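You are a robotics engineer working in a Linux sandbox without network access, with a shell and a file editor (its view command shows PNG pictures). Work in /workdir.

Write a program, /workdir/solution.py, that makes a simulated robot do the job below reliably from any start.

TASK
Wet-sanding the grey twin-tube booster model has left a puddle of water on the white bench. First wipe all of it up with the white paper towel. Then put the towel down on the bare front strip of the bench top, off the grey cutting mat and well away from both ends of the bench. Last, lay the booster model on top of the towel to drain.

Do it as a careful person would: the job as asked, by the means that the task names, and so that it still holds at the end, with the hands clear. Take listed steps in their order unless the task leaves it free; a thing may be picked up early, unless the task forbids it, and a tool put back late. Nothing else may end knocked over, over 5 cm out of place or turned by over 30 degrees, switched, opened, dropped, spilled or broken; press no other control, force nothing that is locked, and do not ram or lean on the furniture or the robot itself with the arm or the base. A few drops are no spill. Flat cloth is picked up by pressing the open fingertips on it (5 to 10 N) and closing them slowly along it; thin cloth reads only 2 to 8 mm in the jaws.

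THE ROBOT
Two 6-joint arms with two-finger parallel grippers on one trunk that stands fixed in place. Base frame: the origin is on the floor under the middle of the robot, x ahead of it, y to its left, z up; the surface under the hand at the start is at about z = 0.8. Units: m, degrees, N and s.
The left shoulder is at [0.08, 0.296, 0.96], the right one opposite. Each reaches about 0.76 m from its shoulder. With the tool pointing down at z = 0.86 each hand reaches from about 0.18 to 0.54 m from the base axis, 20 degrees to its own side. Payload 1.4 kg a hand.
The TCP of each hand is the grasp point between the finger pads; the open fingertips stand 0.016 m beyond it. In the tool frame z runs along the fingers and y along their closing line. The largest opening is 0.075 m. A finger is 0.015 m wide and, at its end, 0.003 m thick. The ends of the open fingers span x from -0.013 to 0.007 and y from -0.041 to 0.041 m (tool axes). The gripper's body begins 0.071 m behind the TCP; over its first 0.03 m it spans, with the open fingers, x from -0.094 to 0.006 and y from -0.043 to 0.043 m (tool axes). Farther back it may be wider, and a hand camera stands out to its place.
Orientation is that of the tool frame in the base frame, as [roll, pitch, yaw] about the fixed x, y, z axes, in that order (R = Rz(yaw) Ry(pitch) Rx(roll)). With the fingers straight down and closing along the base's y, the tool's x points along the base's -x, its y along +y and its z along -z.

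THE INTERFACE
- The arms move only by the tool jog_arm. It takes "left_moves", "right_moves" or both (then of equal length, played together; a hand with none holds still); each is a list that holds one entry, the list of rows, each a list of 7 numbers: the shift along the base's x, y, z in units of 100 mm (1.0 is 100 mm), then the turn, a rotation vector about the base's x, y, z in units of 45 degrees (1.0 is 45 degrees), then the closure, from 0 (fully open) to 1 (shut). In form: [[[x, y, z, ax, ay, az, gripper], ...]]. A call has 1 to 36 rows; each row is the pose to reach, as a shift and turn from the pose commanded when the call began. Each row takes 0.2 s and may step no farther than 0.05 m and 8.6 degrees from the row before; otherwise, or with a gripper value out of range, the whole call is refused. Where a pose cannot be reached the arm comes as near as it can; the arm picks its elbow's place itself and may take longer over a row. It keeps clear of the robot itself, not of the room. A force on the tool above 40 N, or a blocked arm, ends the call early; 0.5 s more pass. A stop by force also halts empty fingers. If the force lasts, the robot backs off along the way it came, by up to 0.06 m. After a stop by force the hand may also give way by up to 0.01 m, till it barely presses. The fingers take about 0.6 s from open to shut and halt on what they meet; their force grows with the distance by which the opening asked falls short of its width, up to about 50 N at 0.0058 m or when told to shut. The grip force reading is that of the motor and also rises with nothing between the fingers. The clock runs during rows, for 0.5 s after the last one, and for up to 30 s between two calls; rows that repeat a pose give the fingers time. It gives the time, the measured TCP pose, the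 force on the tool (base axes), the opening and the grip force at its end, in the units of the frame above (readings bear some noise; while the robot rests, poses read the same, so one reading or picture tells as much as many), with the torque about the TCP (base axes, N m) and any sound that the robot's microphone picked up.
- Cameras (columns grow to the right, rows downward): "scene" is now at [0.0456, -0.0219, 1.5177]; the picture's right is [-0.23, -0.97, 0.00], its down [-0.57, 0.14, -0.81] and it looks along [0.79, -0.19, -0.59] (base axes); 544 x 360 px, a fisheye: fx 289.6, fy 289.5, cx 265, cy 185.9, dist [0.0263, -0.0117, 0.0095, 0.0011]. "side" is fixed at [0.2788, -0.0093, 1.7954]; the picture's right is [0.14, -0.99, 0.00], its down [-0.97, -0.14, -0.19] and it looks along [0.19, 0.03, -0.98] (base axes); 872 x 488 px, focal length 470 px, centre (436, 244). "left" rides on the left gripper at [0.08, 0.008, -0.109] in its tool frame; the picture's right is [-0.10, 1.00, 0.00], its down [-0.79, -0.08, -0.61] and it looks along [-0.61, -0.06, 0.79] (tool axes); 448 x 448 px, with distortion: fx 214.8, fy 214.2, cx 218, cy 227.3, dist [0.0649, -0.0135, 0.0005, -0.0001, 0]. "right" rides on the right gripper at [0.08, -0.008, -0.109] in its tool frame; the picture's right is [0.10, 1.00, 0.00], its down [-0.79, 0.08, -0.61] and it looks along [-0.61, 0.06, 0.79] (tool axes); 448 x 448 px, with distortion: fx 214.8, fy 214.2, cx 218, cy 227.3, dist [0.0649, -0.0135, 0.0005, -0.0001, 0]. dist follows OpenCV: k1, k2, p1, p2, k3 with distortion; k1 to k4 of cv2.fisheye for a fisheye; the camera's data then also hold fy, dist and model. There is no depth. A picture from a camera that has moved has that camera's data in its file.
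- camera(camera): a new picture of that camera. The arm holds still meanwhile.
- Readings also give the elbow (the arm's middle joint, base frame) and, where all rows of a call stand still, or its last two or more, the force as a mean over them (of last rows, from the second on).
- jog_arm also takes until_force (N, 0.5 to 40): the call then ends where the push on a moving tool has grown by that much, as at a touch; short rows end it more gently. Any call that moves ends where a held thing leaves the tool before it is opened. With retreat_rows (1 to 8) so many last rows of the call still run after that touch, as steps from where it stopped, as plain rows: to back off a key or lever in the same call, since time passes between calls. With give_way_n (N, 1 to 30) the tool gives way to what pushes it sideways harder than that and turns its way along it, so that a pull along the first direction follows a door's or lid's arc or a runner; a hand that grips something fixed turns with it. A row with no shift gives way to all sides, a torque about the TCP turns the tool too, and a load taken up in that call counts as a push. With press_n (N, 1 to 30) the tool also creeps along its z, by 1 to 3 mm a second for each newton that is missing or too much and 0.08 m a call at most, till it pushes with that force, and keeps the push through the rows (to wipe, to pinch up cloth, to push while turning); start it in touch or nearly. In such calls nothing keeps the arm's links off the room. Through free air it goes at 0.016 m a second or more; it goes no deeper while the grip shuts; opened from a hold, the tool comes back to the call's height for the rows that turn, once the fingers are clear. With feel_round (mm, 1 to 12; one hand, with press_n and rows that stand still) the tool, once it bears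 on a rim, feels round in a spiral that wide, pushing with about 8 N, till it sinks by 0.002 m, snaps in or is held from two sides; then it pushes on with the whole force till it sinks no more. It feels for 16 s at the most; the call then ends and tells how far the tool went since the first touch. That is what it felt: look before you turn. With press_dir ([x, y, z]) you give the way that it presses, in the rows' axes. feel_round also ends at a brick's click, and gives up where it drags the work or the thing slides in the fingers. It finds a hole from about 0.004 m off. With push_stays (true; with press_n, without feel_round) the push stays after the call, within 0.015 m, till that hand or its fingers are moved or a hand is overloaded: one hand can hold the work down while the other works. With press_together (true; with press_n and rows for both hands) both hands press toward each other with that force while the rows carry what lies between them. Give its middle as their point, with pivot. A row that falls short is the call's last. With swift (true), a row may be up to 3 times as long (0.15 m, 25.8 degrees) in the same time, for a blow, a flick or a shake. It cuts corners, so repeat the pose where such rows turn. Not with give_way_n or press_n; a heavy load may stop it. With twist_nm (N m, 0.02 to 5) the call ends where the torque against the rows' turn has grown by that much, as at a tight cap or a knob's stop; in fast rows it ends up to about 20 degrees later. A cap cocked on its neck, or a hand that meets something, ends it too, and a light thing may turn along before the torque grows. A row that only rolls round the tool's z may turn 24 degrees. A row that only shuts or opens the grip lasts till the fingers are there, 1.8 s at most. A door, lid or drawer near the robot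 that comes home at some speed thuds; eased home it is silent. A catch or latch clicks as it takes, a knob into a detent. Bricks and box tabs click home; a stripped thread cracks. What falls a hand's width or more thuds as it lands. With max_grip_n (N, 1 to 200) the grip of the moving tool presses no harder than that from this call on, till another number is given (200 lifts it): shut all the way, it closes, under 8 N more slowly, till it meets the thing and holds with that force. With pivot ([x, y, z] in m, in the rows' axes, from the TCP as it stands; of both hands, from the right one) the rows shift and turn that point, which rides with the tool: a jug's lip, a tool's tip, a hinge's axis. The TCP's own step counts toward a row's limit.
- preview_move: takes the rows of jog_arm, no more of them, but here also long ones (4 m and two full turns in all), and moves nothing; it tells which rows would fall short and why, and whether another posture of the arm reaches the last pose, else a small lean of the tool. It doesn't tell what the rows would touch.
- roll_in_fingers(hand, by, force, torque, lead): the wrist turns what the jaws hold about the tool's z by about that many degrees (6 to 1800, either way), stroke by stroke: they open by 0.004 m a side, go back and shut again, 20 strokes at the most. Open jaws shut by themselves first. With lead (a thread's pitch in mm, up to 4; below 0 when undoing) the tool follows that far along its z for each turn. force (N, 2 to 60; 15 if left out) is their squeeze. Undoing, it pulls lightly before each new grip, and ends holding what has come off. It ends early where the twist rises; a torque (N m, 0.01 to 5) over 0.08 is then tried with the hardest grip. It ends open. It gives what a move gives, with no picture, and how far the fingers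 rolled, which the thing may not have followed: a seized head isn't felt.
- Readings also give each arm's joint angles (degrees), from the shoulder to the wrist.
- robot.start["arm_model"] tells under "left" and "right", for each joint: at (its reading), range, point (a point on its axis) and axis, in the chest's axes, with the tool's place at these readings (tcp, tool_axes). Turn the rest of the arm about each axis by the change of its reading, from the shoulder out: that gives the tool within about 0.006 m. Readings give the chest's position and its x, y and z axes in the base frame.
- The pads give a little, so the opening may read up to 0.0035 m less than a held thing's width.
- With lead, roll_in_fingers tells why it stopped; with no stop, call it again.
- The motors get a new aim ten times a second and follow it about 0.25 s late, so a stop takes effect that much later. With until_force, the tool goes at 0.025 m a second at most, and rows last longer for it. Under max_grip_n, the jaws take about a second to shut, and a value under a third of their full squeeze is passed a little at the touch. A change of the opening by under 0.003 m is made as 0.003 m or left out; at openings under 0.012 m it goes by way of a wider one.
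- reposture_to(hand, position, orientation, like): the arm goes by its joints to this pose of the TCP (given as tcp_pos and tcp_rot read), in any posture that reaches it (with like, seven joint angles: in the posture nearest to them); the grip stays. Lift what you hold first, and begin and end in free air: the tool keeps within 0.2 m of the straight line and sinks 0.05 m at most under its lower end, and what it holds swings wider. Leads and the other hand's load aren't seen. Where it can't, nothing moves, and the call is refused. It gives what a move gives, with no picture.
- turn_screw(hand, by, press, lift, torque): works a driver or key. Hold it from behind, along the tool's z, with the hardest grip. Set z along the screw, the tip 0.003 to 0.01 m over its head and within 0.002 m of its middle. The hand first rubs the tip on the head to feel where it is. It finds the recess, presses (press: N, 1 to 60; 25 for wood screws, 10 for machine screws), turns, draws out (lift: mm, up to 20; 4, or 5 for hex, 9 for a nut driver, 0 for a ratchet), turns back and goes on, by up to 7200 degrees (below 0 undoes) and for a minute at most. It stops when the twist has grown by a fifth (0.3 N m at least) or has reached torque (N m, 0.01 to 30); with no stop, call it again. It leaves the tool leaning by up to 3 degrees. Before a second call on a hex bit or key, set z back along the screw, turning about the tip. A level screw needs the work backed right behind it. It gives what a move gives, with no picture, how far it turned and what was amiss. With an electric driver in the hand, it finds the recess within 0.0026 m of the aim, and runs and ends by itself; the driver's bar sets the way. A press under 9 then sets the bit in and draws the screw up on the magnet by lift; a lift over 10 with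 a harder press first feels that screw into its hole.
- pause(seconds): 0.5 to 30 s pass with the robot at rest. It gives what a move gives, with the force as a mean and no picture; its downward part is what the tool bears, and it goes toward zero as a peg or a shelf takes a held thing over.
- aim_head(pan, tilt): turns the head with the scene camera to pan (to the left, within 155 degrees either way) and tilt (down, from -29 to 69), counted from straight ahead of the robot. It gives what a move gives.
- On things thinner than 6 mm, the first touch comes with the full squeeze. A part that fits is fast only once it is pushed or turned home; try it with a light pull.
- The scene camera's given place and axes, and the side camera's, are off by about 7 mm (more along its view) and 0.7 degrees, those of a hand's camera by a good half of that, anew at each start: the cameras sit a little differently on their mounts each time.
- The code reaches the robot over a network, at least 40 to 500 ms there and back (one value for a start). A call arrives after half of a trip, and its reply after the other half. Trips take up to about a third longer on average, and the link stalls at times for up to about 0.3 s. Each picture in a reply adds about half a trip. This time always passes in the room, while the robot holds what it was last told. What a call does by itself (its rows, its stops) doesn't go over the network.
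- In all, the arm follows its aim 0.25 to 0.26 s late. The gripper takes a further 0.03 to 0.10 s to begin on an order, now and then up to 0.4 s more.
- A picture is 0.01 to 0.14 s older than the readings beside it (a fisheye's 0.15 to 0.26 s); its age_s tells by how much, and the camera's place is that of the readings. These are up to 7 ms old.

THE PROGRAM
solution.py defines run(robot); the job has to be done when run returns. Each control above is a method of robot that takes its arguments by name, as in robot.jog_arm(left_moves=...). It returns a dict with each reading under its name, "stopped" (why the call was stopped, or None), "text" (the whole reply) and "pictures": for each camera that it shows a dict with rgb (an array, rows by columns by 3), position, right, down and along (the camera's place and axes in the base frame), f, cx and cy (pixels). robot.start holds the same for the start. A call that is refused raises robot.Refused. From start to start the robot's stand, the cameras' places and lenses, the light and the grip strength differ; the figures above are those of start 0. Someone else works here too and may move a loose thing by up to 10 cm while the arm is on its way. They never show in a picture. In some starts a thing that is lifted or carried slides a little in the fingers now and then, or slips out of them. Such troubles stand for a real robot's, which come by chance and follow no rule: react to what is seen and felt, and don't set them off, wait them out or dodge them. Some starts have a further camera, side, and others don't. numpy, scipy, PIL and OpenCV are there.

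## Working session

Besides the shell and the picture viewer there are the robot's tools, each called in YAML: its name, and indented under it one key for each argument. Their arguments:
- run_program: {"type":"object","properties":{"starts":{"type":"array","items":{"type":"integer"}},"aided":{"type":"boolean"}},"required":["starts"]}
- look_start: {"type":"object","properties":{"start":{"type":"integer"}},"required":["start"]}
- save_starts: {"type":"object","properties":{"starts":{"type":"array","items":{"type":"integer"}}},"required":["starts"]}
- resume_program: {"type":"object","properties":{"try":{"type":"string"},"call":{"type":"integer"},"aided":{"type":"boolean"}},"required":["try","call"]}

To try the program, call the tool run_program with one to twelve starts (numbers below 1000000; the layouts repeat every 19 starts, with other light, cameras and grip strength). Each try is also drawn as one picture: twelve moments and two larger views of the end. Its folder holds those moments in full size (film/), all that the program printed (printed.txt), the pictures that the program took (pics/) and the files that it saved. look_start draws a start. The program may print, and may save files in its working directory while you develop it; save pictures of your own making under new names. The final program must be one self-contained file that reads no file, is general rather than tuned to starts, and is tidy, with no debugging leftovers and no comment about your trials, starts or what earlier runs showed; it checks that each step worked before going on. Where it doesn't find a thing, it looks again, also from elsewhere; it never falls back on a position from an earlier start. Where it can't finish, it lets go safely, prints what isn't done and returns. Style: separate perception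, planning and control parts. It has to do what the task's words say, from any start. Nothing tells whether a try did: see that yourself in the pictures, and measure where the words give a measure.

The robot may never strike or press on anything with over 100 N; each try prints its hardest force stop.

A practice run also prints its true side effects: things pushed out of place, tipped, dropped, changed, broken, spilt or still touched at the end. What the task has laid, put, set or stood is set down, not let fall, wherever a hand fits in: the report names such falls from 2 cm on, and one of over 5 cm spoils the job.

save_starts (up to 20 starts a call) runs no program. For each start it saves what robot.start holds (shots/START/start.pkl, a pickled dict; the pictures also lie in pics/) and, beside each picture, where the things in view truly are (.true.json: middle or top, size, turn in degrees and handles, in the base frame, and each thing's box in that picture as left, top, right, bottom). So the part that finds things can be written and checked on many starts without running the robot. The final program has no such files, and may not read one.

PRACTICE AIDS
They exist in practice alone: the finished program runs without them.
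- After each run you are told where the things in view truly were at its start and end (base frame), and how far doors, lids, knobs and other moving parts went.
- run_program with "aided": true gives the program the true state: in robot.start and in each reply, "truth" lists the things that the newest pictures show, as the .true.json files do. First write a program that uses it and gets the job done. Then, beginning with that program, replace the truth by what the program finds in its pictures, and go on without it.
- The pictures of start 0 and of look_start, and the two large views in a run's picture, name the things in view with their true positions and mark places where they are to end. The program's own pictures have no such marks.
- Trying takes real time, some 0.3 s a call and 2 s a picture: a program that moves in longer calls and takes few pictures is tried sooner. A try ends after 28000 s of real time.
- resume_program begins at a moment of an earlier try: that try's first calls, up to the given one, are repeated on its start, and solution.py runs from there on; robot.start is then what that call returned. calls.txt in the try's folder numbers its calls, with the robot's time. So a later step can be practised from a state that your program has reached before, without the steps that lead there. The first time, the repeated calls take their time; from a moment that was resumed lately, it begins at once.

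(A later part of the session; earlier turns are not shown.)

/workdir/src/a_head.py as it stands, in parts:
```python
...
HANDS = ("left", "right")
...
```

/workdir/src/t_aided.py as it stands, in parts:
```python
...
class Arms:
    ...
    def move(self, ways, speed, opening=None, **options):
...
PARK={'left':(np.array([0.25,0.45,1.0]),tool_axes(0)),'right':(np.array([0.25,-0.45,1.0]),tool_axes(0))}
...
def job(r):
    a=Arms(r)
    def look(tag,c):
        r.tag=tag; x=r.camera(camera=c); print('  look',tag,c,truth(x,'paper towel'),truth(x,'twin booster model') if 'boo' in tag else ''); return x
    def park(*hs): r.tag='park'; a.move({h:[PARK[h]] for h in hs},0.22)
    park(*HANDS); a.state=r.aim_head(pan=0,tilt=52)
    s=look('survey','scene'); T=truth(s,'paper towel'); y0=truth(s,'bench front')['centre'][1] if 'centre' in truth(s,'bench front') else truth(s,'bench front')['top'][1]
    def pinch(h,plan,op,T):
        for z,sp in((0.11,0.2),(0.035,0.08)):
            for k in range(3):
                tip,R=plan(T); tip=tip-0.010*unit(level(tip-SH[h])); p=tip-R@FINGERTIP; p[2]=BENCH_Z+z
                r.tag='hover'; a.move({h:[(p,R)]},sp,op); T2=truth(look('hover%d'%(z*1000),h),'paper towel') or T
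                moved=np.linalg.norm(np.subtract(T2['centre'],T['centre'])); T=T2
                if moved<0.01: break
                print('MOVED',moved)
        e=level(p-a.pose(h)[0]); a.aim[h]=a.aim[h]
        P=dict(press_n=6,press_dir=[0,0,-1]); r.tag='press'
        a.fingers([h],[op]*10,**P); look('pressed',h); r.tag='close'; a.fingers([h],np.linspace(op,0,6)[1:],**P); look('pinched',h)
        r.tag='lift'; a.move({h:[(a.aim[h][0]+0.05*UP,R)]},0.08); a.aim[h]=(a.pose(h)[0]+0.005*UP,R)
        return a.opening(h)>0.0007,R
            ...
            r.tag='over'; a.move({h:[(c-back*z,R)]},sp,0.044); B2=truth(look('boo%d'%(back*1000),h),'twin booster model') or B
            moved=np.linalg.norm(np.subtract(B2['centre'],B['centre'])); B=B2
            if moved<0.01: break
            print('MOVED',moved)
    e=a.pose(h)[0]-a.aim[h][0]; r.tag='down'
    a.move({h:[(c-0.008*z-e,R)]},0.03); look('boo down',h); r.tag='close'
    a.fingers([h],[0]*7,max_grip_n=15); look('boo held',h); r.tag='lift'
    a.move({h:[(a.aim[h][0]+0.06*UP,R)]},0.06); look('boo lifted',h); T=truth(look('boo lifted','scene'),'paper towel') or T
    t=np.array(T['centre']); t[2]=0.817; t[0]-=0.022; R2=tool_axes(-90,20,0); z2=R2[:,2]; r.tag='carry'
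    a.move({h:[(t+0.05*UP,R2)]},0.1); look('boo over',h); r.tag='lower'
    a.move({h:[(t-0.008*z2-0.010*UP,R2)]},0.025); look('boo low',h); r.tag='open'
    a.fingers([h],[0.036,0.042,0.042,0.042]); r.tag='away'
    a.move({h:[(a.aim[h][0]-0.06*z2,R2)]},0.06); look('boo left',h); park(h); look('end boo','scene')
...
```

View /workdir/view/a.png

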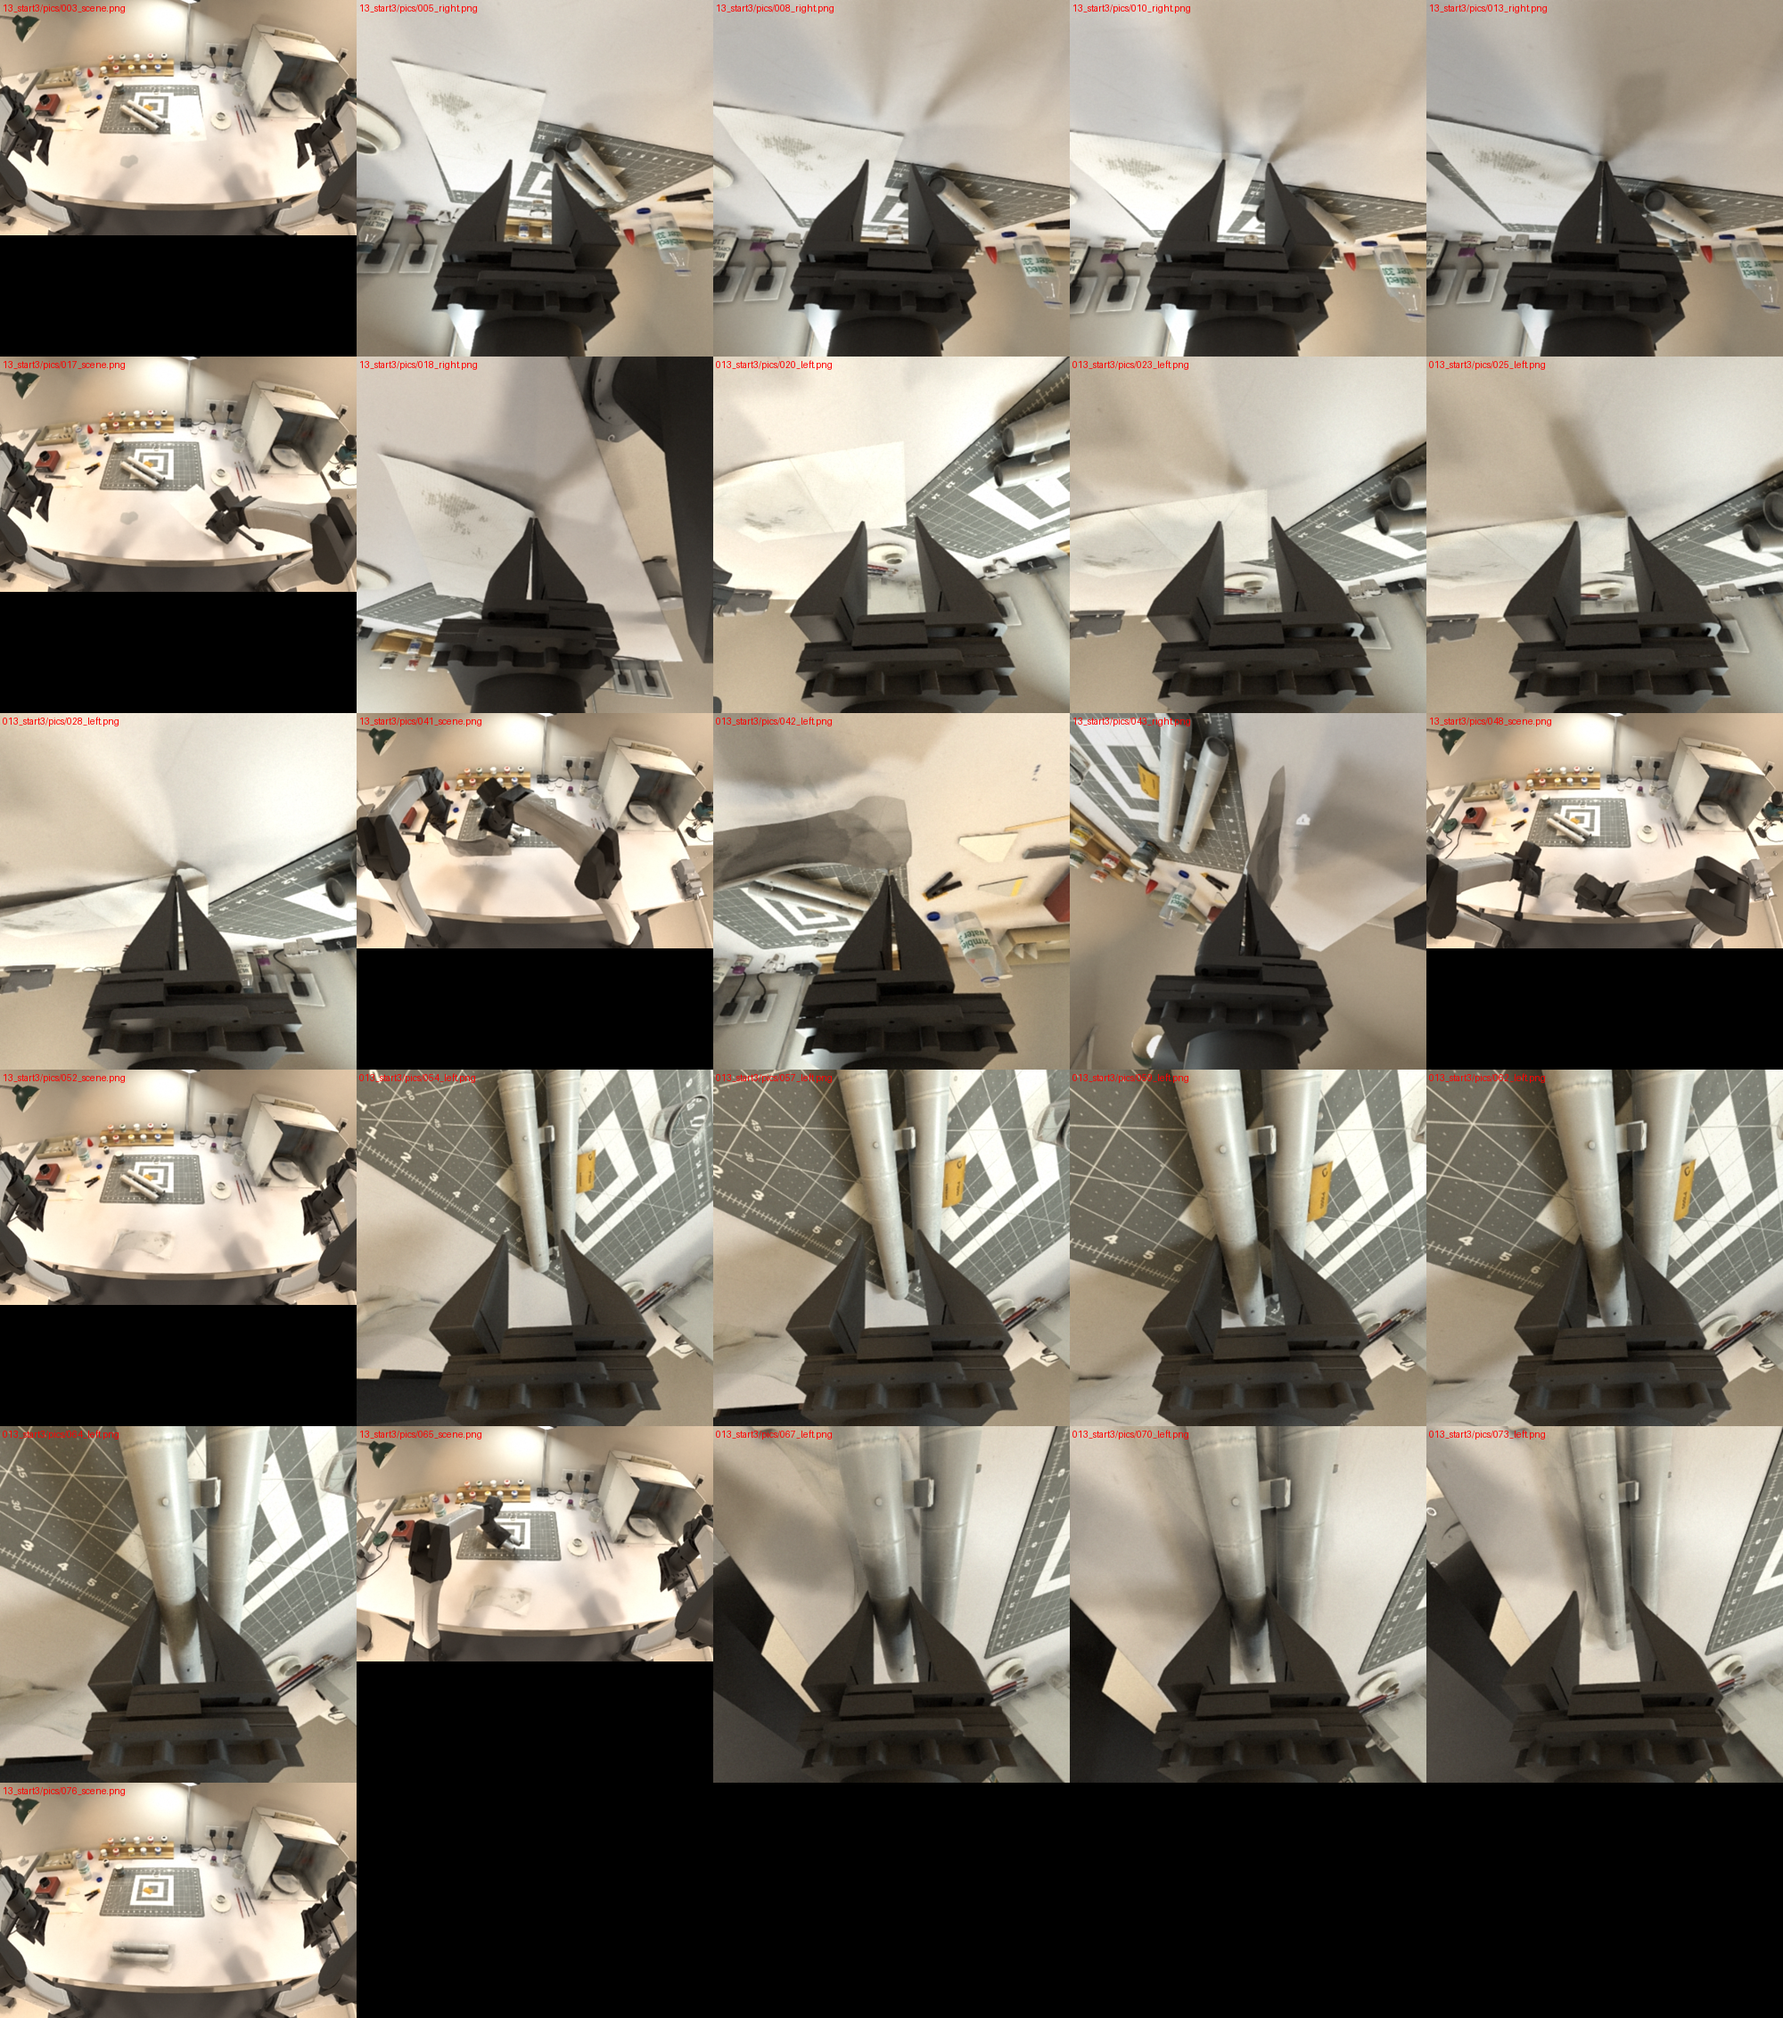

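```bash
cd /workdir && python3 - <<'EOF'
s=open('src/t_aided.py').read()
s=s.replace("0.0007","0.0002").replace("tip-0.010*unit","tip-0.004*unit")
s=s.replace("park(*HANDS); a.state=","r.tag='park0'; a.move({h:[PARK[h]] for h in HANDS},0.22,0.0); a.state=")
s=s.replace("t[0]-=0.022;","t[0]-=0.027;")
open('src/t_aided.py','w').write(s)
EOF
cat src/a_head.py src/t_aided.py > solution.py
```

```text
(no output)
```

run_program:
  starts: [20,21,22,23,24,25,26,27,28,29]
  aided: true

```text
start 20: the program ran to its end; ended at 16 s after 12 calls; force stops 0; side effects: paper towel was laid on the spill, not wiped over it; picture: runs/014_start20/film.png
truly, at the start (base frame, m): paper towel middle [0.61, -0.16, 0.802], its own corners [[0.475, -0.246, 0.803], [0.754, -0.229, 0.803], [0.745, -0.074, 0.802], [0.466, -0.091, 0.803]], 100% lying open; bench front top [0.345, -0.05, 0.8], turned -90.0 degrees; twin booster model middle [0.603, 0.046, 0.818], turned -126.0 degrees; display base middle [0.58, -0.325, 0.81], turned -90.0 degrees; unpainted model wing middle [0.55, 0.375, 0.802], turned -95.0 degrees; black clamp handle middle [0.625, 0.305, 0.807], turned to -0.0 degrees (shut 0.0, open 40.0); curled sandpaper middle [0.66, 0.023, 0.804], its own corners [[0.66, 0.052, 0.802], [0.634, 0.012, 0.802], [0.661, -0.006, 0.802], [0.687, 0.035, 0.802]], 100% lying open; cutting mat middle [0.672, 0.001, 0.801], turned -90.0 degrees; spring clamp middle [0.637, 0.317, 0.807], turned -52.0 degrees; flat sandpaper middle [0.656, 0.301, 0.8], its own corners [[0.629, 0.316, 0.8], [0.651, 0.271, 0.8], [0.682, 0.286, 0.8], [0.66, 0.331, 0.8]], 100% lying open; stirring stick middle [0.515, 0.47, 0.801], turned -87.0 degrees
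truly, at the end (base frame, m): paper towel middle [0.605, -0.152, 0.802], its own corners [[0.465, -0.229, 0.803], [0.744, -0.23, 0.803], [0.745, -0.075, 0.802], [0.465, -0.078, 0.802]], 100% lying open; bench front top [0.345, -0.05, 0.8], turned -90.0 degrees; twin booster model middle [0.603, 0.046, 0.818], turned -126.0 degrees; cutting mat middle [0.672, 0.001, 0.801], turned -90.0 degrees; curled sandpaper middle [0.66, 0.023, 0.804], its own corners [[0.66, 0.052, 0.802], [0.634, 0.012, 0.802], [0.661, -0.006, 0.802], [0.687, 0.035, 0.802]], 100% lying open; display base middle [0.58, -0.325, 0.81], turned -90.0 degrees; water cup middle [0.767, -0.01, 0.821], turned -90.0 degrees; stirring stick middle [0.515, 0.47, 0.801], turned -87.0 degrees; wide brush middle [0.593, -0.417, 0.804], turned 1.0 degrees; unpainted model wing middle [0.55, 0.375, 0.802], turned -95.0 degrees; round brush middle [0.601, -0.444, 0.804], turned 4.0 degrees; paint shaker plug middle [0.35, 0.803, 0.88], turned 0.0 degrees; paint shaker cord middle [0.466, 0.704, 0.807]; coarse sanding stick middle [0.575, 0.52, 0.804], turned -93.0 degrees; primer jar middle [0.778, 0.186, 0.83], turned -73.0 degrees; primer jar lid middle [0.778, 0.186, 0.853], turned -73.0 degrees
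truly, parts that move: black clamp handle turns from 0 (shut) to 40 (open) degrees: -0 at the start, -0 to -0 on the way, -0 at the end; vice jaw slides from 0 (shut) to 80 (open) mm: 0 at the start, 0 to 0 on the way, 0 at the end
park0 l t 2.2 p [0.2464, 0.4482, 1.0006] F [-5.2, -2.4, -4.2] op 0.0 46.1  
park0 r t 2.2 p [0.2486, -0.4497, 0.9978] F [-4.5, 3.8, -4.4] op 0.0 46.3  
  look survey scene {'centre': [0.61, -0.16, 0.802], 'top_z': 0.804, 'own_corners': [[0.475, -0.246, 0.803], [0.754, -0.229, 0.803], [0.745, -0.074, 0.802], [0.466, -0.091, 0.803]], 'lies_open': 1.0} 
hover r t 6.5 p [0.4723, -0.1058, 0.9105] F [-7.0, -3.8, -2.2] op 0.036 0.1  
  look hover110 right {'centre': [0.61, -0.16, 0.802], 'top_z': 0.804, 'own_corners': [[0.475, -0.246, 0.803], [0.754, -0.229, 0.803], [0.745, -0.074, 0.802], [0.466, -0.091, 0.803]], 'lies_open': 1.0} 
hover r t 8.3 p [0.4785, -0.104, 0.8411] F [0.5, -0.4, 3.0] op 0.036 0.1  
  look hover35 right {'centre': [0.61, -0.16, 0.802], 'top_z': 0.804, 'own_corners': [[0.475, -0.246, 0.803], [0.754, -0.229, 0.803], [0.745, -0.074, 0.802], [0.466, -0.091, 0.803]], 'lies_open': 1.0} 
press r t 11.0 p [0.4816, -0.1027, 0.8146] F [0.6, -0.2, 3.7] op 0.036 0.0  
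  look pressed right {'centre': [0.61, -0.16, 0.802], 'top_z': 0.808, 'own_corners': [[0.475, -0.245, 0.803], [0.754, -0.229, 0.803], [0.745, -0.075, 0.802], [0.469, -0.09, 0.802]], 'lies_open': 1.0} 
close r t 14.2 p [0.4885, -0.1008, 0.8134] F [-1.5, -0.4, 7.1] op 0.0 33.9  
  look pinched right {'centre': [0.61, -0.152, 0.802], 'top_z': 0.807, 'own_corners': [[0.467, -0.223, 0.804], [0.747, -0.235, 0.803], [0.753, -0.08, 0.802], [0.474, -0.074, 0.802]], 'lies_open': 1.0} 
lift r t 15.7 p [0.4745, -0.1081, 0.8316] F [-0.2, -0.5, -1.5] op 0.0 34.3  
MISSED A
real 41.415688276290894

start 21: the program ran to its end; ended at 39 s after 24 calls; force stops 0; side effects: paper towel is still touched; paper towel was laid on the spill, not wiped over it; picture: runs/014_start21/film.png
truly, at the start (base frame, m): paper towel middle [0.61, -0.11, 0.802], its own corners [[0.475, -0.196, 0.803], [0.754, -0.179, 0.803], [0.745, -0.024, 0.802], [0.466, -0.041, 0.803]], 100% lying open; bench front top [0.345, 0.0, 0.8], turned -90.0 degrees; twin booster model middle [0.603, 0.097, 0.818], turned -126.0 degrees; unpainted model wing middle [0.55, 0.425, 0.802], turned -95.0 degrees; black clamp handle middle [0.625, 0.355, 0.807], turned to -0.0 degrees (shut 0.0, open 40.0); spring clamp middle [0.637, 0.367, 0.807], turned -52.0 degrees; flat sandpaper middle [0.656, 0.351, 0.8], its own corners [[0.629, 0.366, 0.8], [0.651, 0.321, 0.8], [0.682, 0.337, 0.8], [0.66, 0.381, 0.8]], 100% lying open; curled sandpaper middle [0.66, 0.073, 0.804], its own corners [[0.66, 0.102, 0.802], [0.634, 0.062, 0.802], [0.661, 0.045, 0.802], [0.687, 0.085, 0.802]], 100% lying open; stirring stick middle [0.515, 0.52, 0.801], turned -87.0 degrees; display base middle [0.58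, -0.275, 0.81], turned -90.0 degrees; cutting mat middle [0.672, 0.051, 0.801], turned -90.0 degrees
truly, at the end (base frame, m): paper towel middle [0.381, -0.193, 0.803], its own corners [[0.323, -0.339, 0.804], [0.532, -0.153, 0.805], [0.45, -0.056, 0.801], [0.253, -0.243, 0.813]], 83% lying open; bench front top [0.345, 0.0, 0.8], turned -90.0 degrees; twin booster model middle [0.603, 0.097, 0.818], turned -126.0 degrees; display base middle [0.58, -0.275, 0.81], turned -90.0 degrees; cutting mat middle [0.672, 0.051, 0.801], turned -90.0 degrees; curled sandpaper middle [0.66, 0.073, 0.804], its own corners [[0.66, 0.102, 0.802], [0.634, 0.062, 0.802], [0.661, 0.045, 0.802], [0.687, 0.085, 0.802]], 100% lying open; wide brush middle [0.593, -0.366, 0.804], turned 1.0 degrees; water cup middle [0.767, 0.04, 0.821], turned -90.0 degrees; round brush middle [0.601, -0.394, 0.804], turned 4.0 degrees; fine brush middle [0.61, -0.427, 0.804], turned 7.0 degrees; booth fan switch middle [0.604, -0.486, 0.831], turned to -13.0 degrees (shut -13.0, open 13.0); booth light switch middle [0.604, -0.514, 0.831], turned to -13.0 degrees (shut -13.0, open 13.0)
truly, parts that move: black clamp handle turns from 0 (shut) to 40 (open) degrees: -0 at the start, -0 to -0 on the way, -0 at the end; vice jaw slides from 0 (shut) to 80 (open) mm: 0 at the start, 0 to 0 on the way, 0 at the end; vice screw bar turns from 0 (shut) to 200 (open) degrees: 0 at the start, 0 to 0 on the way, 0 at the end; booth fan switch turns from -13 (shut) to 13 (open) degrees: -13 at the start, -13 to -13 on the way, -13 at the end; booth light switch turns from -13 (shut) to 13 (open) degrees: -13 at the start, -13 to -13 on the way, -13 at the end
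 -0.11, 0.802], 'top_z': 0.804, 'own_corners': [[0.475, -0.196, 0.803], [0.754, -0.179, 0.803], [0.745, -0.024, 0.802], [0.466, -0.041, 0.803]], 'lies_open': 1.0} 
press r t 12.0 p [0.4824, -0.0537, 0.8231] F [2.4, 1.1, 6.4] op 0.036 0.2  
  look pressed right {'centre': [0.61, -0.11, 0.802], 'top_z': 0.807, 'own_corners': [[0.475, -0.194, 0.803], [0.754, -0.179, 0.803], [0.745, -0.024, 0.802], [0.468, -0.04, 0.8]], 'lies_open': 1.0} 
close r t 15.1 p [0.4882, -0.0503, 0.8233] F [0.8, 0.5, 8.7] op 0.0016 55.3  
  look pinched right {'centre': [0.607, -0.103, 0.803], 'top_z': 0.816, 'own_corners': [[0.464, -0.171, 0.805], [0.743, -0.184, 0.803], [0.748, -0.029, 0.802], [0.478, -0.053, 0.8]], 'lies_open': 0.97} 
lift r t 16.8 p [0.4749, -0.0576, 0.8369] F [-3.9, -2.4, -1.8] op 0.0016 54.8  
pull r t 21.5 p [0.2657, -0.2352, 0.8338] F [2.0, 2.2, 0.1] op 0.0016 55.1  
  look pulled scene {'centre': [0.382, -0.204, 0.803], 'top_z': 0.826, 'own_corners': [[0.311, -0.345, 0.805], [0.539, -0.183, 0.803], [0.447, -0.058, 0.8], [0.25, -0.246, 0.813]], 'lies_open': 0.96} 
  look pulled right {'centre': [0.382, -0.204, 0.803], 'top_z': 0.826, 'own_corners': [[0.311, -0.345, 0.805], [0.539, -0.183, 0.803], [0.447, -0.058, 0.8], [0.25, -0.246, 0.813]], 'lies_open': 0.96} 
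hover l t 25.8 p [0.4376, -0.0717, 0.9152] F [-10.9, 9.9, -3.3] op 0.04 0.0  
  look hover110 left {'centre': [0.382, -0.204, 0.803], 'top_z': 0.826, 'own_corners': [[0.311, -0.345, 0.805], [0.538, -0.183, 0.803], [0.447, -0.058, 0.8], [0.249, -0.246, 0.813]], 'lies_open': 0.96} 
hover l t 27.7 p [0.4382, -0.0739, 0.8447] F [2.3, -2.4, 1.8] op 0.04 0.1  
  look hover35 left {'centre': [0.382, -0.204, 0.803], 'top_z': 0.826, 'own_corners': [[0.311, -0.346, 0.805], [0.538, -0.183, 0.803], [0.447, -0.058, 0.8], [0.249, -0.246, 0.813]], 'lies_open': 0.96} 
press l t 30.7 p [0.4408, -0.0771, 0.8212] F [0.4, 0.5, 3.4] op 0.04 0.0  
  look pressed left {'centre': [0.382, -0.206, 0.803], 'top_z': 0.826, 'own_corners': [[0.309, -0.346, 0.804], [0.539, -0.188, 0.803], [0.449, -0.061, 0.8], [0.249, -0.246, 0.813]], 'lies_open': 0.96} 
close l t 37.6 p [0.4477, -0.088, 0.819] F [-1.0, 0.2, 8.7] op 0.0 11.5  
  look pinched left {'centre': [0.387, -0.197, 0.804], 'top_z': 0.826, 'own_corners': [[0.319, -0.339, 0.803], [0.54, -0.168, 0.803], [0.472, -0.073, 0.812], [0.254, -0.242, 0.813]], 'lies_open': 0.8} 
lift l t 39.3 p [0.4311, -0.0715, 0.8229] F [-1.7, 1.5, -2.4] op 0.0 11.0  
MISSED B
real 195.06938457489014

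start 22: the program ran to its end; ended at 25 s after 12 calls; force stops 0; side effects: paper towel was laid on the spill, not wiped over it; picture: runs/014_start22/film.png
truly, at the start (base frame, m): paper towel middle [0.61, -0.06, 0.802], its own corners [[0.475, -0.146, 0.803], [0.754, -0.129, 0.803], [0.745, 0.026, 0.802], [0.466, 0.009, 0.803]], 100% lying open; bench front top [0.345, 0.05, 0.8], turned -90.0 degrees; twin booster model middle [0.603, 0.147, 0.818], turned -126.0 degrees; display base middle [0.58, -0.225, 0.81], turned -90.0 degrees; curled sandpaper middle [0.66, 0.123, 0.804], its own corners [[0.66, 0.152, 0.802], [0.634, 0.112, 0.802], [0.661, 0.095, 0.802], [0.687, 0.135, 0.802]], 100% lying open
truly, at the end (base frame, m): paper towel middle [0.598, -0.051, 0.802], its own corners [[0.46, -0.131, 0.803], [0.74, -0.124, 0.803], [0.735, 0.031, 0.802], [0.459, 0.011, 0.802]], 100% lying open; bench front top [0.345, 0.05, 0.8], turned -90.0 degrees; twin booster model middle [0.603, 0.147, 0.818], turned -126.0 degrees; cutting mat middle [0.672, 0.101, 0.801], turned -90.0 degrees; curled sandpaper middle [0.66, 0.123, 0.804], its own corners [[0.66, 0.152, 0.802], [0.634, 0.112, 0.802], [0.661, 0.095, 0.802], [0.687, 0.135, 0.802]], 100% lying open; display base middle [0.58, -0.225, 0.81], turned -90.0 degrees; water cup middle [0.767, 0.09, 0.821], turned -90.0 degrees; wide brush middle [0.593, -0.316, 0.804], turned 1.0 degrees; stirring stick middle [0.515, 0.57, 0.801], turned -87.0 degrees; round brush middle [0.601, -0.344, 0.804], turned 4.0 degrees; unpainted model wing middle [0.55, 0.475, 0.802], turned -95.0 degrees; fine brush middle [0.61, -0.377, 0.804], turned 7.0 degrees; coarse sanding stick middle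 [0.575, 0.62, 0.804], turned -93.0 degrees; primer jar middle [0.778, 0.286, 0.83], turned -73.0 degrees; primer jar lid middle [0.778, 0.286, 0.853], turned -73.0 degrees; black clamp handle middle [0.625, 0.405, 0.807], turned to -0.0 degrees (shut 0.0, open 40.0)
truly, parts that move: vice jaw slides from 0 (shut) to 80 (open) mm: 0 at the start, 0 to 0 on the way, 0 at the end; vice screw bar turns from 0 (shut) to 200 (open) degrees: 0 at the start, 0 to 0 on the way, 0 at the end; booth light switch turns from -13 (shut) to 13 (open) degrees: -13 at the start, -13 to -13 on the way, -13 at the end; booth fan switch turns from -13 (shut) to 13 (open) degrees: -13 at the start, -13 to -13 on the way, -13 at the end; black clamp handle turns from 0 (shut) to 40 (open) degrees: -0 at the start, -0 to -0 on the way, -0 at the end
park0 l t 2.4 p [0.246, 0.4467, 0.9998] F [-3.5, -2.9, -2.6] op 0.0 41.8  
park0 r t 2.4 p [0.2468, -0.4509, 1.0009] F [-3.2, 3.4, -3.8] op 0.0 35.4  
  look survey scene {'centre': [0.61, -0.06, 0.802], 'top_z': 0.804, 'own_corners': [[0.475, -0.146, 0.803], [0.754, -0.129, 0.803], [0.745, 0.026, 0.802], [0.466, 0.009, 0.803]], 'lies_open': 1.0} 
hover r t 7.1 p [0.4782, -0.0089, 0.9115] F [-1.7, -0.8, 1.6] op 0.036 0.0  
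  look hover110 right {'centre': [0.61, -0.06, 0.802], 'top_z': 0.804, 'own_corners': [[0.475, -0.146, 0.803], [0.754, -0.129, 0.803], [0.745, 0.026, 0.802], [0.466, 0.009, 0.803]], 'lies_open': 1.0} 
hover r t 9.0 p [0.4776, -0.0076, 0.8426] F [-0.2, -0.3, 3.3] op 0.036 0.1  
  look hover35 right {'centre': [0.61, -0.06, 0.802], 'top_z': 0.804, 'own_corners': [[0.475, -0.146, 0.803], [0.754, -0.129, 0.803], [0.745, 0.026, 0.802], [0.466, 0.009, 0.803]], 'lies_open': 1.0} 
press r t 11.8 p [0.4807, -0.0053, 0.8159] F [-1.4, -1.4, 4.3] op 0.036 0.1  
  look pressed right {'centre': [0.61, -0.06, 0.802], 'top_z': 0.805, 'own_corners': [[0.475, -0.145, 0.803], [0.754, -0.129, 0.803], [0.745, 0.026, 0.802], [0.467, 0.009, 0.802]], 'lies_open': 1.0} 
close r t 23.8 p [0.4937, 0.0003, 0.8144] F [0.7, 0.4, 9.1] op 0.0 25.3  
  look pinched right {'centre': [0.611, -0.05, 0.803], 'top_z': 0.809, 'own_corners': [[0.465, -0.114, 0.805], [0.744, -0.137, 0.803], [0.756, 0.017, 0.802], [0.479, 0.023, 0.802]], 'lies_open': 1.0} 
lift r t 25.4 p [0.4745, -0.013, 0.8207] F [-5.9, -4.1, -1.4] op 0.0 25.1  
MISSED A
real 93.86579394340515

start 23: the program ran to its end; ended at 25 s after 12 calls; force stops 0; side effects: paper towel was laid on the spill, not wiped over it; picture: runs/014_start23/film.png
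truly, at the start (base frame, m): paper towel middle [0.61, -0.16, 0.802], its own corners [[0.475, -0.246, 0.803], [0.754, -0.229, 0.803], [0.745, -0.074, 0.802], [0.466, -0.091, 0.803]], 100% lying open; bench front top [0.345, -0.05, 0.8], turned -90.0 degrees; twin booster model middle [0.603, 0.046, 0.818], turned -126.0 degrees; display base middle [0.58, -0.325, 0.81], turned -90.0 degrees; unpainted model wing middle [0.55, 0.375, 0.802], turned -95.0 degrees; black clamp handle middle [0.625, 0.305, 0.807], turned to -0.0 degrees (shut 0.0, open 40.0); spring clamp middle [0.637, 0.317, 0.807], turned -52.0 degrees; curled sandpaper middle [0.66, 0.023, 0.804], its own corners [[0.66, 0.052, 0.802], [0.634, 0.012, 0.802], [0.661, -0.006, 0.802], [0.687, 0.035, 0.802]], 100% lying open; stirring stick middle [0.515, 0.47, 0.801], turned -87.0 degrees; flat sandpaper middle [0.656, 0.301, 0.8], its own corners [[0.629, 0.316, 0.8], [0.651, 0.271, 0.8], [0.682, 0.286, 0.8], [0.66, 0.331, 0.8]], 100% lying open; wide brush middle [0.593, -0.417, 0.804], turned 1.0 degrees; cutting mat middle [0.672, 0.001, 0.801], turned -90.0 degrees
truly, at the end (base frame, m): paper towel middle [0.606, -0.153, 0.803], its own corners [[0.465, -0.228, 0.804], [0.745, -0.231, 0.803], [0.745, -0.076, 0.802], [0.468, -0.09, 0.802]], 100% lying open; bench front top [0.345, -0.05, 0.8], turned -90.0 degrees; twin booster model middle [0.603, 0.046, 0.818], turned -126.0 degrees; cutting mat middle [0.672, 0.001, 0.801], turned -90.0 degrees; curled sandpaper middle [0.66, 0.023, 0.804], its own corners [[0.66, 0.052, 0.802], [0.634, 0.012, 0.802], [0.661, -0.006, 0.802], [0.687, 0.035, 0.802]], 100% lying open; display base middle [0.58, -0.325, 0.81], turned -90.0 degrees;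 water cup middle [0.767, -0.01, 0.821], turned -90.0 degrees; wide brush middle [0.593, -0.417, 0.804], turned 1.0 degrees; stirring stick middle [0.515, 0.47, 0.801], turned -87.0 degrees; round brush middle [0.601, -0.444, 0.804], turned 4.0 degrees; unpainted model wing middle [0.55, 0.375, 0.802], turned -95.0 degrees; paint shaker plug middle [0.35, 0.803, 0.88], turned 0.0 degrees; paint shaker cord middle [0.466, 0.704, 0.807]; coarse sanding stick middle [0.575, 0.52, 0.804], turned -93.0 degrees; fine brush middle [0.61, -0.477, 0.804], turned 7.0 degrees; shaker switch middle [0.598, 0.566, 0.832], turned to -13.0 degrees (shut -13.0, open 13.0)
truly, parts that move: black clamp handle turns from 0 (shut) to 40 (open) degrees: -0 at the start, -0 to -0 on the way, -0 at the end; booth fan switch turns from -13 (shut) to 13 (open) degrees: -13 at the start, -13 to -13 on the way, -13 at the end; shaker switch turns from -13 (shut) to 13 (open) degrees: -13 at the start, -13 to -13 on the way, -13 at the end; booth light switch turns from -13 (shut) to 13 (open) degrees: -13 at the start, -13 to -13 on the way, -13 at the end; vice jaw slides from 0 (shut) to 80 (open) mm: 0 at the start, 0 to 0 on the way, 0 at the end; vice screw bar turns from 0 (shut) to 200 (open) degrees: 0 at the start, 0 to 0 on the way, 0 at the end
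park0 l t 2.0 p [0.248, 0.4511, 0.9995] F [-4.5, -3.2, -3.4] op 0.0 39.9  
park0 r t 2.0 p [0.2501, -0.4495, 1.0002] F [-3.8, 4.8, -3.7] op 0.0 39.4  
  look survey scene {'centre': [0.61, -0.16, 0.802], 'top_z': 0.804, 'own_corners': [[0.475, -0.246, 0.803], [0.754, -0.229, 0.803], [0.745, -0.074, 0.802], [0.466, -0.091, 0.803]], 'lies_open': 1.0} 
hover r t 6.4 p [0.4739, -0.108, 0.9137] F [-8.8, -3.6, -2.1] op 0.0359 0.0  
  look hover110 right {'centre': [0.61, -0.16, 0.802], 'top_z': 0.804, 'own_corners': [[0.475, -0.246, 0.803], [0.754, -0.229, 0.803], [0.745, -0.074, 0.802], [0.466, -0.091, 0.803]], 'lies_open': 1.0} 
hover r t 8.3 p [0.478, -0.1061, 0.8412] F [0.8, -0.2, 2.2] op 0.0359 0.0  
  look hover35 right {'centre': [0.61, -0.16, 0.802], 'top_z': 0.804, 'own_corners': [[0.475, -0.246, 0.803], [0.754, -0.229, 0.803], [0.745, -0.074, 0.802], [0.466, -0.091, 0.803]], 'lies_open': 1.0} 
press r t 11.2 p [0.4815, -0.1044, 0.8191] F [0.0, -0.1, 5.2] op 0.0359 0.0  
  look pressed right {'centre': [0.61, -0.16, 0.802], 'top_z': 0.808, 'own_corners': [[0.475, -0.244, 0.802], [0.754, -0.229, 0.803], [0.745, -0.075, 0.802], [0.469, -0.091, 0.803]], 'lies_open': 1.0} 
close r t 23.2 p [0.491, -0.1026, 0.8181] F [-1.9, -0.3, 9.5] op 0.0 27.8  
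  look pinched right {'centre': [0.611, -0.153, 0.803], 'top_z': 0.812, 'own_corners': [[0.468, -0.222, 0.804], [0.747, -0.235, 0.803], [0.753, -0.08, 0.802], [0.477, -0.091, 0.804]], 'lies_open': 1.0} 
lift r t 24.9 p [0.4736, -0.1102, 0.8289] F [1.0, -0.2, -2.6] op 0.0 27.3  
MISSED A
real 83.10911679267883

start 24: the program ran to its end; ended at 130 s after 60 calls; force stops 0; side effects: none; picture: runs/014_start24/film.png
truly, at the start (base frame, m): paper towel middle [0.61, -0.11, 0.802], its own corners [[0.475, -0.196, 0.803], [0.754, -0.179, 0.803], [0.745, -0.024, 0.802], [0.466, -0.041, 0.803]], 100% lying open; bench front top [0.345, 0.0, 0.8], turned -90.0 degrees; twin booster model middle [0.603, 0.096, 0.818], turned -126.0 degrees; display base middle [0.58, -0.275, 0.81], turned -90.0 degrees; unpainted model wing middle [0.55, 0.425, 0.802], turned -95.0 degrees; wide brush middle [0.593, -0.367, 0.804], turned 1.0 degrees; black clamp handle middle [0.625, 0.355, 0.807], turned to -0.0 degrees (shut 0.0, open 40.0); curled sandpaper middle [0.66, 0.073, 0.804], its own corners [[0.66, 0.102, 0.802], [0.634, 0.062, 0.802], [0.661, 0.044, 0.802], [0.687, 0.085, 0.802]], 100% lying open; cutting mat middle [0.672, 0.051, 0.801], turned -90.0 degrees; round brush middle [0.601, -0.394, 0.804], turned 4.0 degrees; spring clamp middle [0.637, 0.367, 0.807], turned -52.0 degrees
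truly, at the end (base frame, m): paper towel middle [0.321, 0.071, 0.801], its own corners [[0.378, -0.071, 0.8], [0.349, 0.188, 0.8], [0.255, 0.187, 0.812], [0.261, -0.043, 0.804]], 63% lying open; bench front top [0.345, 0.0, 0.8], turned -90.0 degrees; twin booster model middle [0.321, 0.075, 0.817], turned -89.0 degrees; stirring stick middle [0.515, 0.52, 0.801], turned -87.0 degrees; unpainted model wing middle [0.55, 0.425, 0.802], turned -95.0 degrees; vice jaw middle [0.282, -0.79, 0.85], slid to 0.0 (shut 0.0, open 0.08); vice screw bar middle [0.195, -0.79, 0.846], turned to 0.0 degrees (shut 0.0, open 200.0); booth fan switch middle [0.604, -0.486, 0.831], turned to -13.0 degrees (shut -13.0, open 13.0); coarse sanding stick middle [0.575, 0.57, 0.804], turned -93.0 degrees; booth light switch middle [0.604, -0.514, 0.831], turned to -13.0 degrees (shut -13.0, open 13.0); round brush middle [0.601, -0.394, 0.804], turned 4.0 degrees; fine brush middle [0.61, -0.427, 0.804], turned 7.0 degrees; wide brush middle [0.593, -0.367, 0.804], turned 1.0 degrees; shaker switch middle [0.598, 0.616, 0.832], turned to -13.0 degrees (shut -13.0, open 13.0); paint shaker cord middle [0.466, 0.754, 0.807]; display base middle [0.58, -0.275, 0.81], turned -90.0 degrees
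truly, parts that move: black clamp handle turns from 0 (shut) to 40 (open) degrees: -0 at the start, -0 to -0 on the way, -0 at the end; vice jaw slides from 0 (shut) to 80 (open) mm: 0 at the start, 0 to 0 on the way, 0 at the end; vice screw bar turns from 0 (shut) to 200 (open) degrees: 0 at the start, 0 to 0 on the way, 0 at the end; booth fan switch turns from -13 (shut) to 13 (open) degrees: -13 at the start, -13 to -13 on the way, -13 at the end; booth light switch turns from -13 (shut) to 13 (open) degrees: -13 at the start, -13 to -13 on the way, -13 at the end; shaker switch turns from -13 (shut) to 13 (open) degrees: -13 at the start, -13 to -13 on the way, -13 at the end
e': [0.602, 0.097, 0.818], 'size': [0.222, 0.075, 0.033], 'yaw': -125.0, 'tilt': 0, 'foot_top_z': [0.802, 0.835]}
lift l t 112.9 p [0.5797, 0.1103, 0.8638] F [-0.4, 0.4, -3.5] op 0.03 14.0  
  look boo lifted left {'centre': [0.321, 0.071, 0.802], 'top_z': 0.819, 'own_corners': [[0.378, -0.071, 0.8], [0.349, 0.188, 0.8], [0.254, 0.186, 0.811], [0.261, -0.043, 0.804]], 'lies_open': 0.63} {'centre': [0.596, 0.099, 0.853], 'size': [0.222, 0.075, 0.033], 'yaw': -125.0, 'tilt': 3, 'foot_top_z': [0.834, 0.872]}
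  look boo lifted scene {'centre': [0.321, 0.071, 0.802], 'top_z': 0.819, 'own_corners': [[0.378, -0.071, 0.8], [0.349, 0.188, 0.8], [0.254, 0.186, 0.811], [0.261, -0.043, 0.804]], 'lies_open': 0.63} {'centre': [0.596, 0.099, 0.853], 'size': [0.222, 0.075, 0.033], 'yaw': -125.0, 'tilt': 3, 'foot_top_z': [0.834, 0.872]}
carry l t 117.6 p [0.2997, 0.0685, 0.8705] F [-0.4, -0.1, -2.2] op 0.03 13.7  
  look boo over left {'centre': [0.321, 0.071, 0.802], 'top_z': 0.819, 'own_corners': [[0.378, -0.071, 0.8], [0.349, 0.188, 0.8], [0.254, 0.186, 0.811], [0.261, -0.043, 0.804]], 'lies_open': 0.63} {'centre': [0.322, 0.073, 0.86], 'size': [0.222, 0.075, 0.033], 'yaw': -90.0, 'tilt': 2, 'foot_top_z': [0.84, 0.879]}
lower l t 121.0 p [0.2981, 0.0689, 0.8268] F [0.6, 0.1, 3.6] op 0.03 13.3  
  look boo low left {'centre': [0.321, 0.071, 0.801], 'top_z': 0.813, 'own_corners': [[0.378, -0.071, 0.8], [0.349, 0.188, 0.8], [0.255, 0.187, 0.811], [0.261, -0.043, 0.804]], 'lies_open': 0.63} {'centre': [0.322, 0.075, 0.817], 'size': [0.222, 0.075, 0.033], 'yaw': -89.0, 'tilt': 1, 'foot_top_z': [0.8, 0.834]}
open l t 123.2 p [0.2986, 0.0693, 0.8264] F [-0.1, 0.9, 3.3] op 0.0419 0.0  
away l t 125.2 p [0.2749, 0.0721, 0.8717] F [1.7, 0.5, -2.3] op 0.042 0.0  
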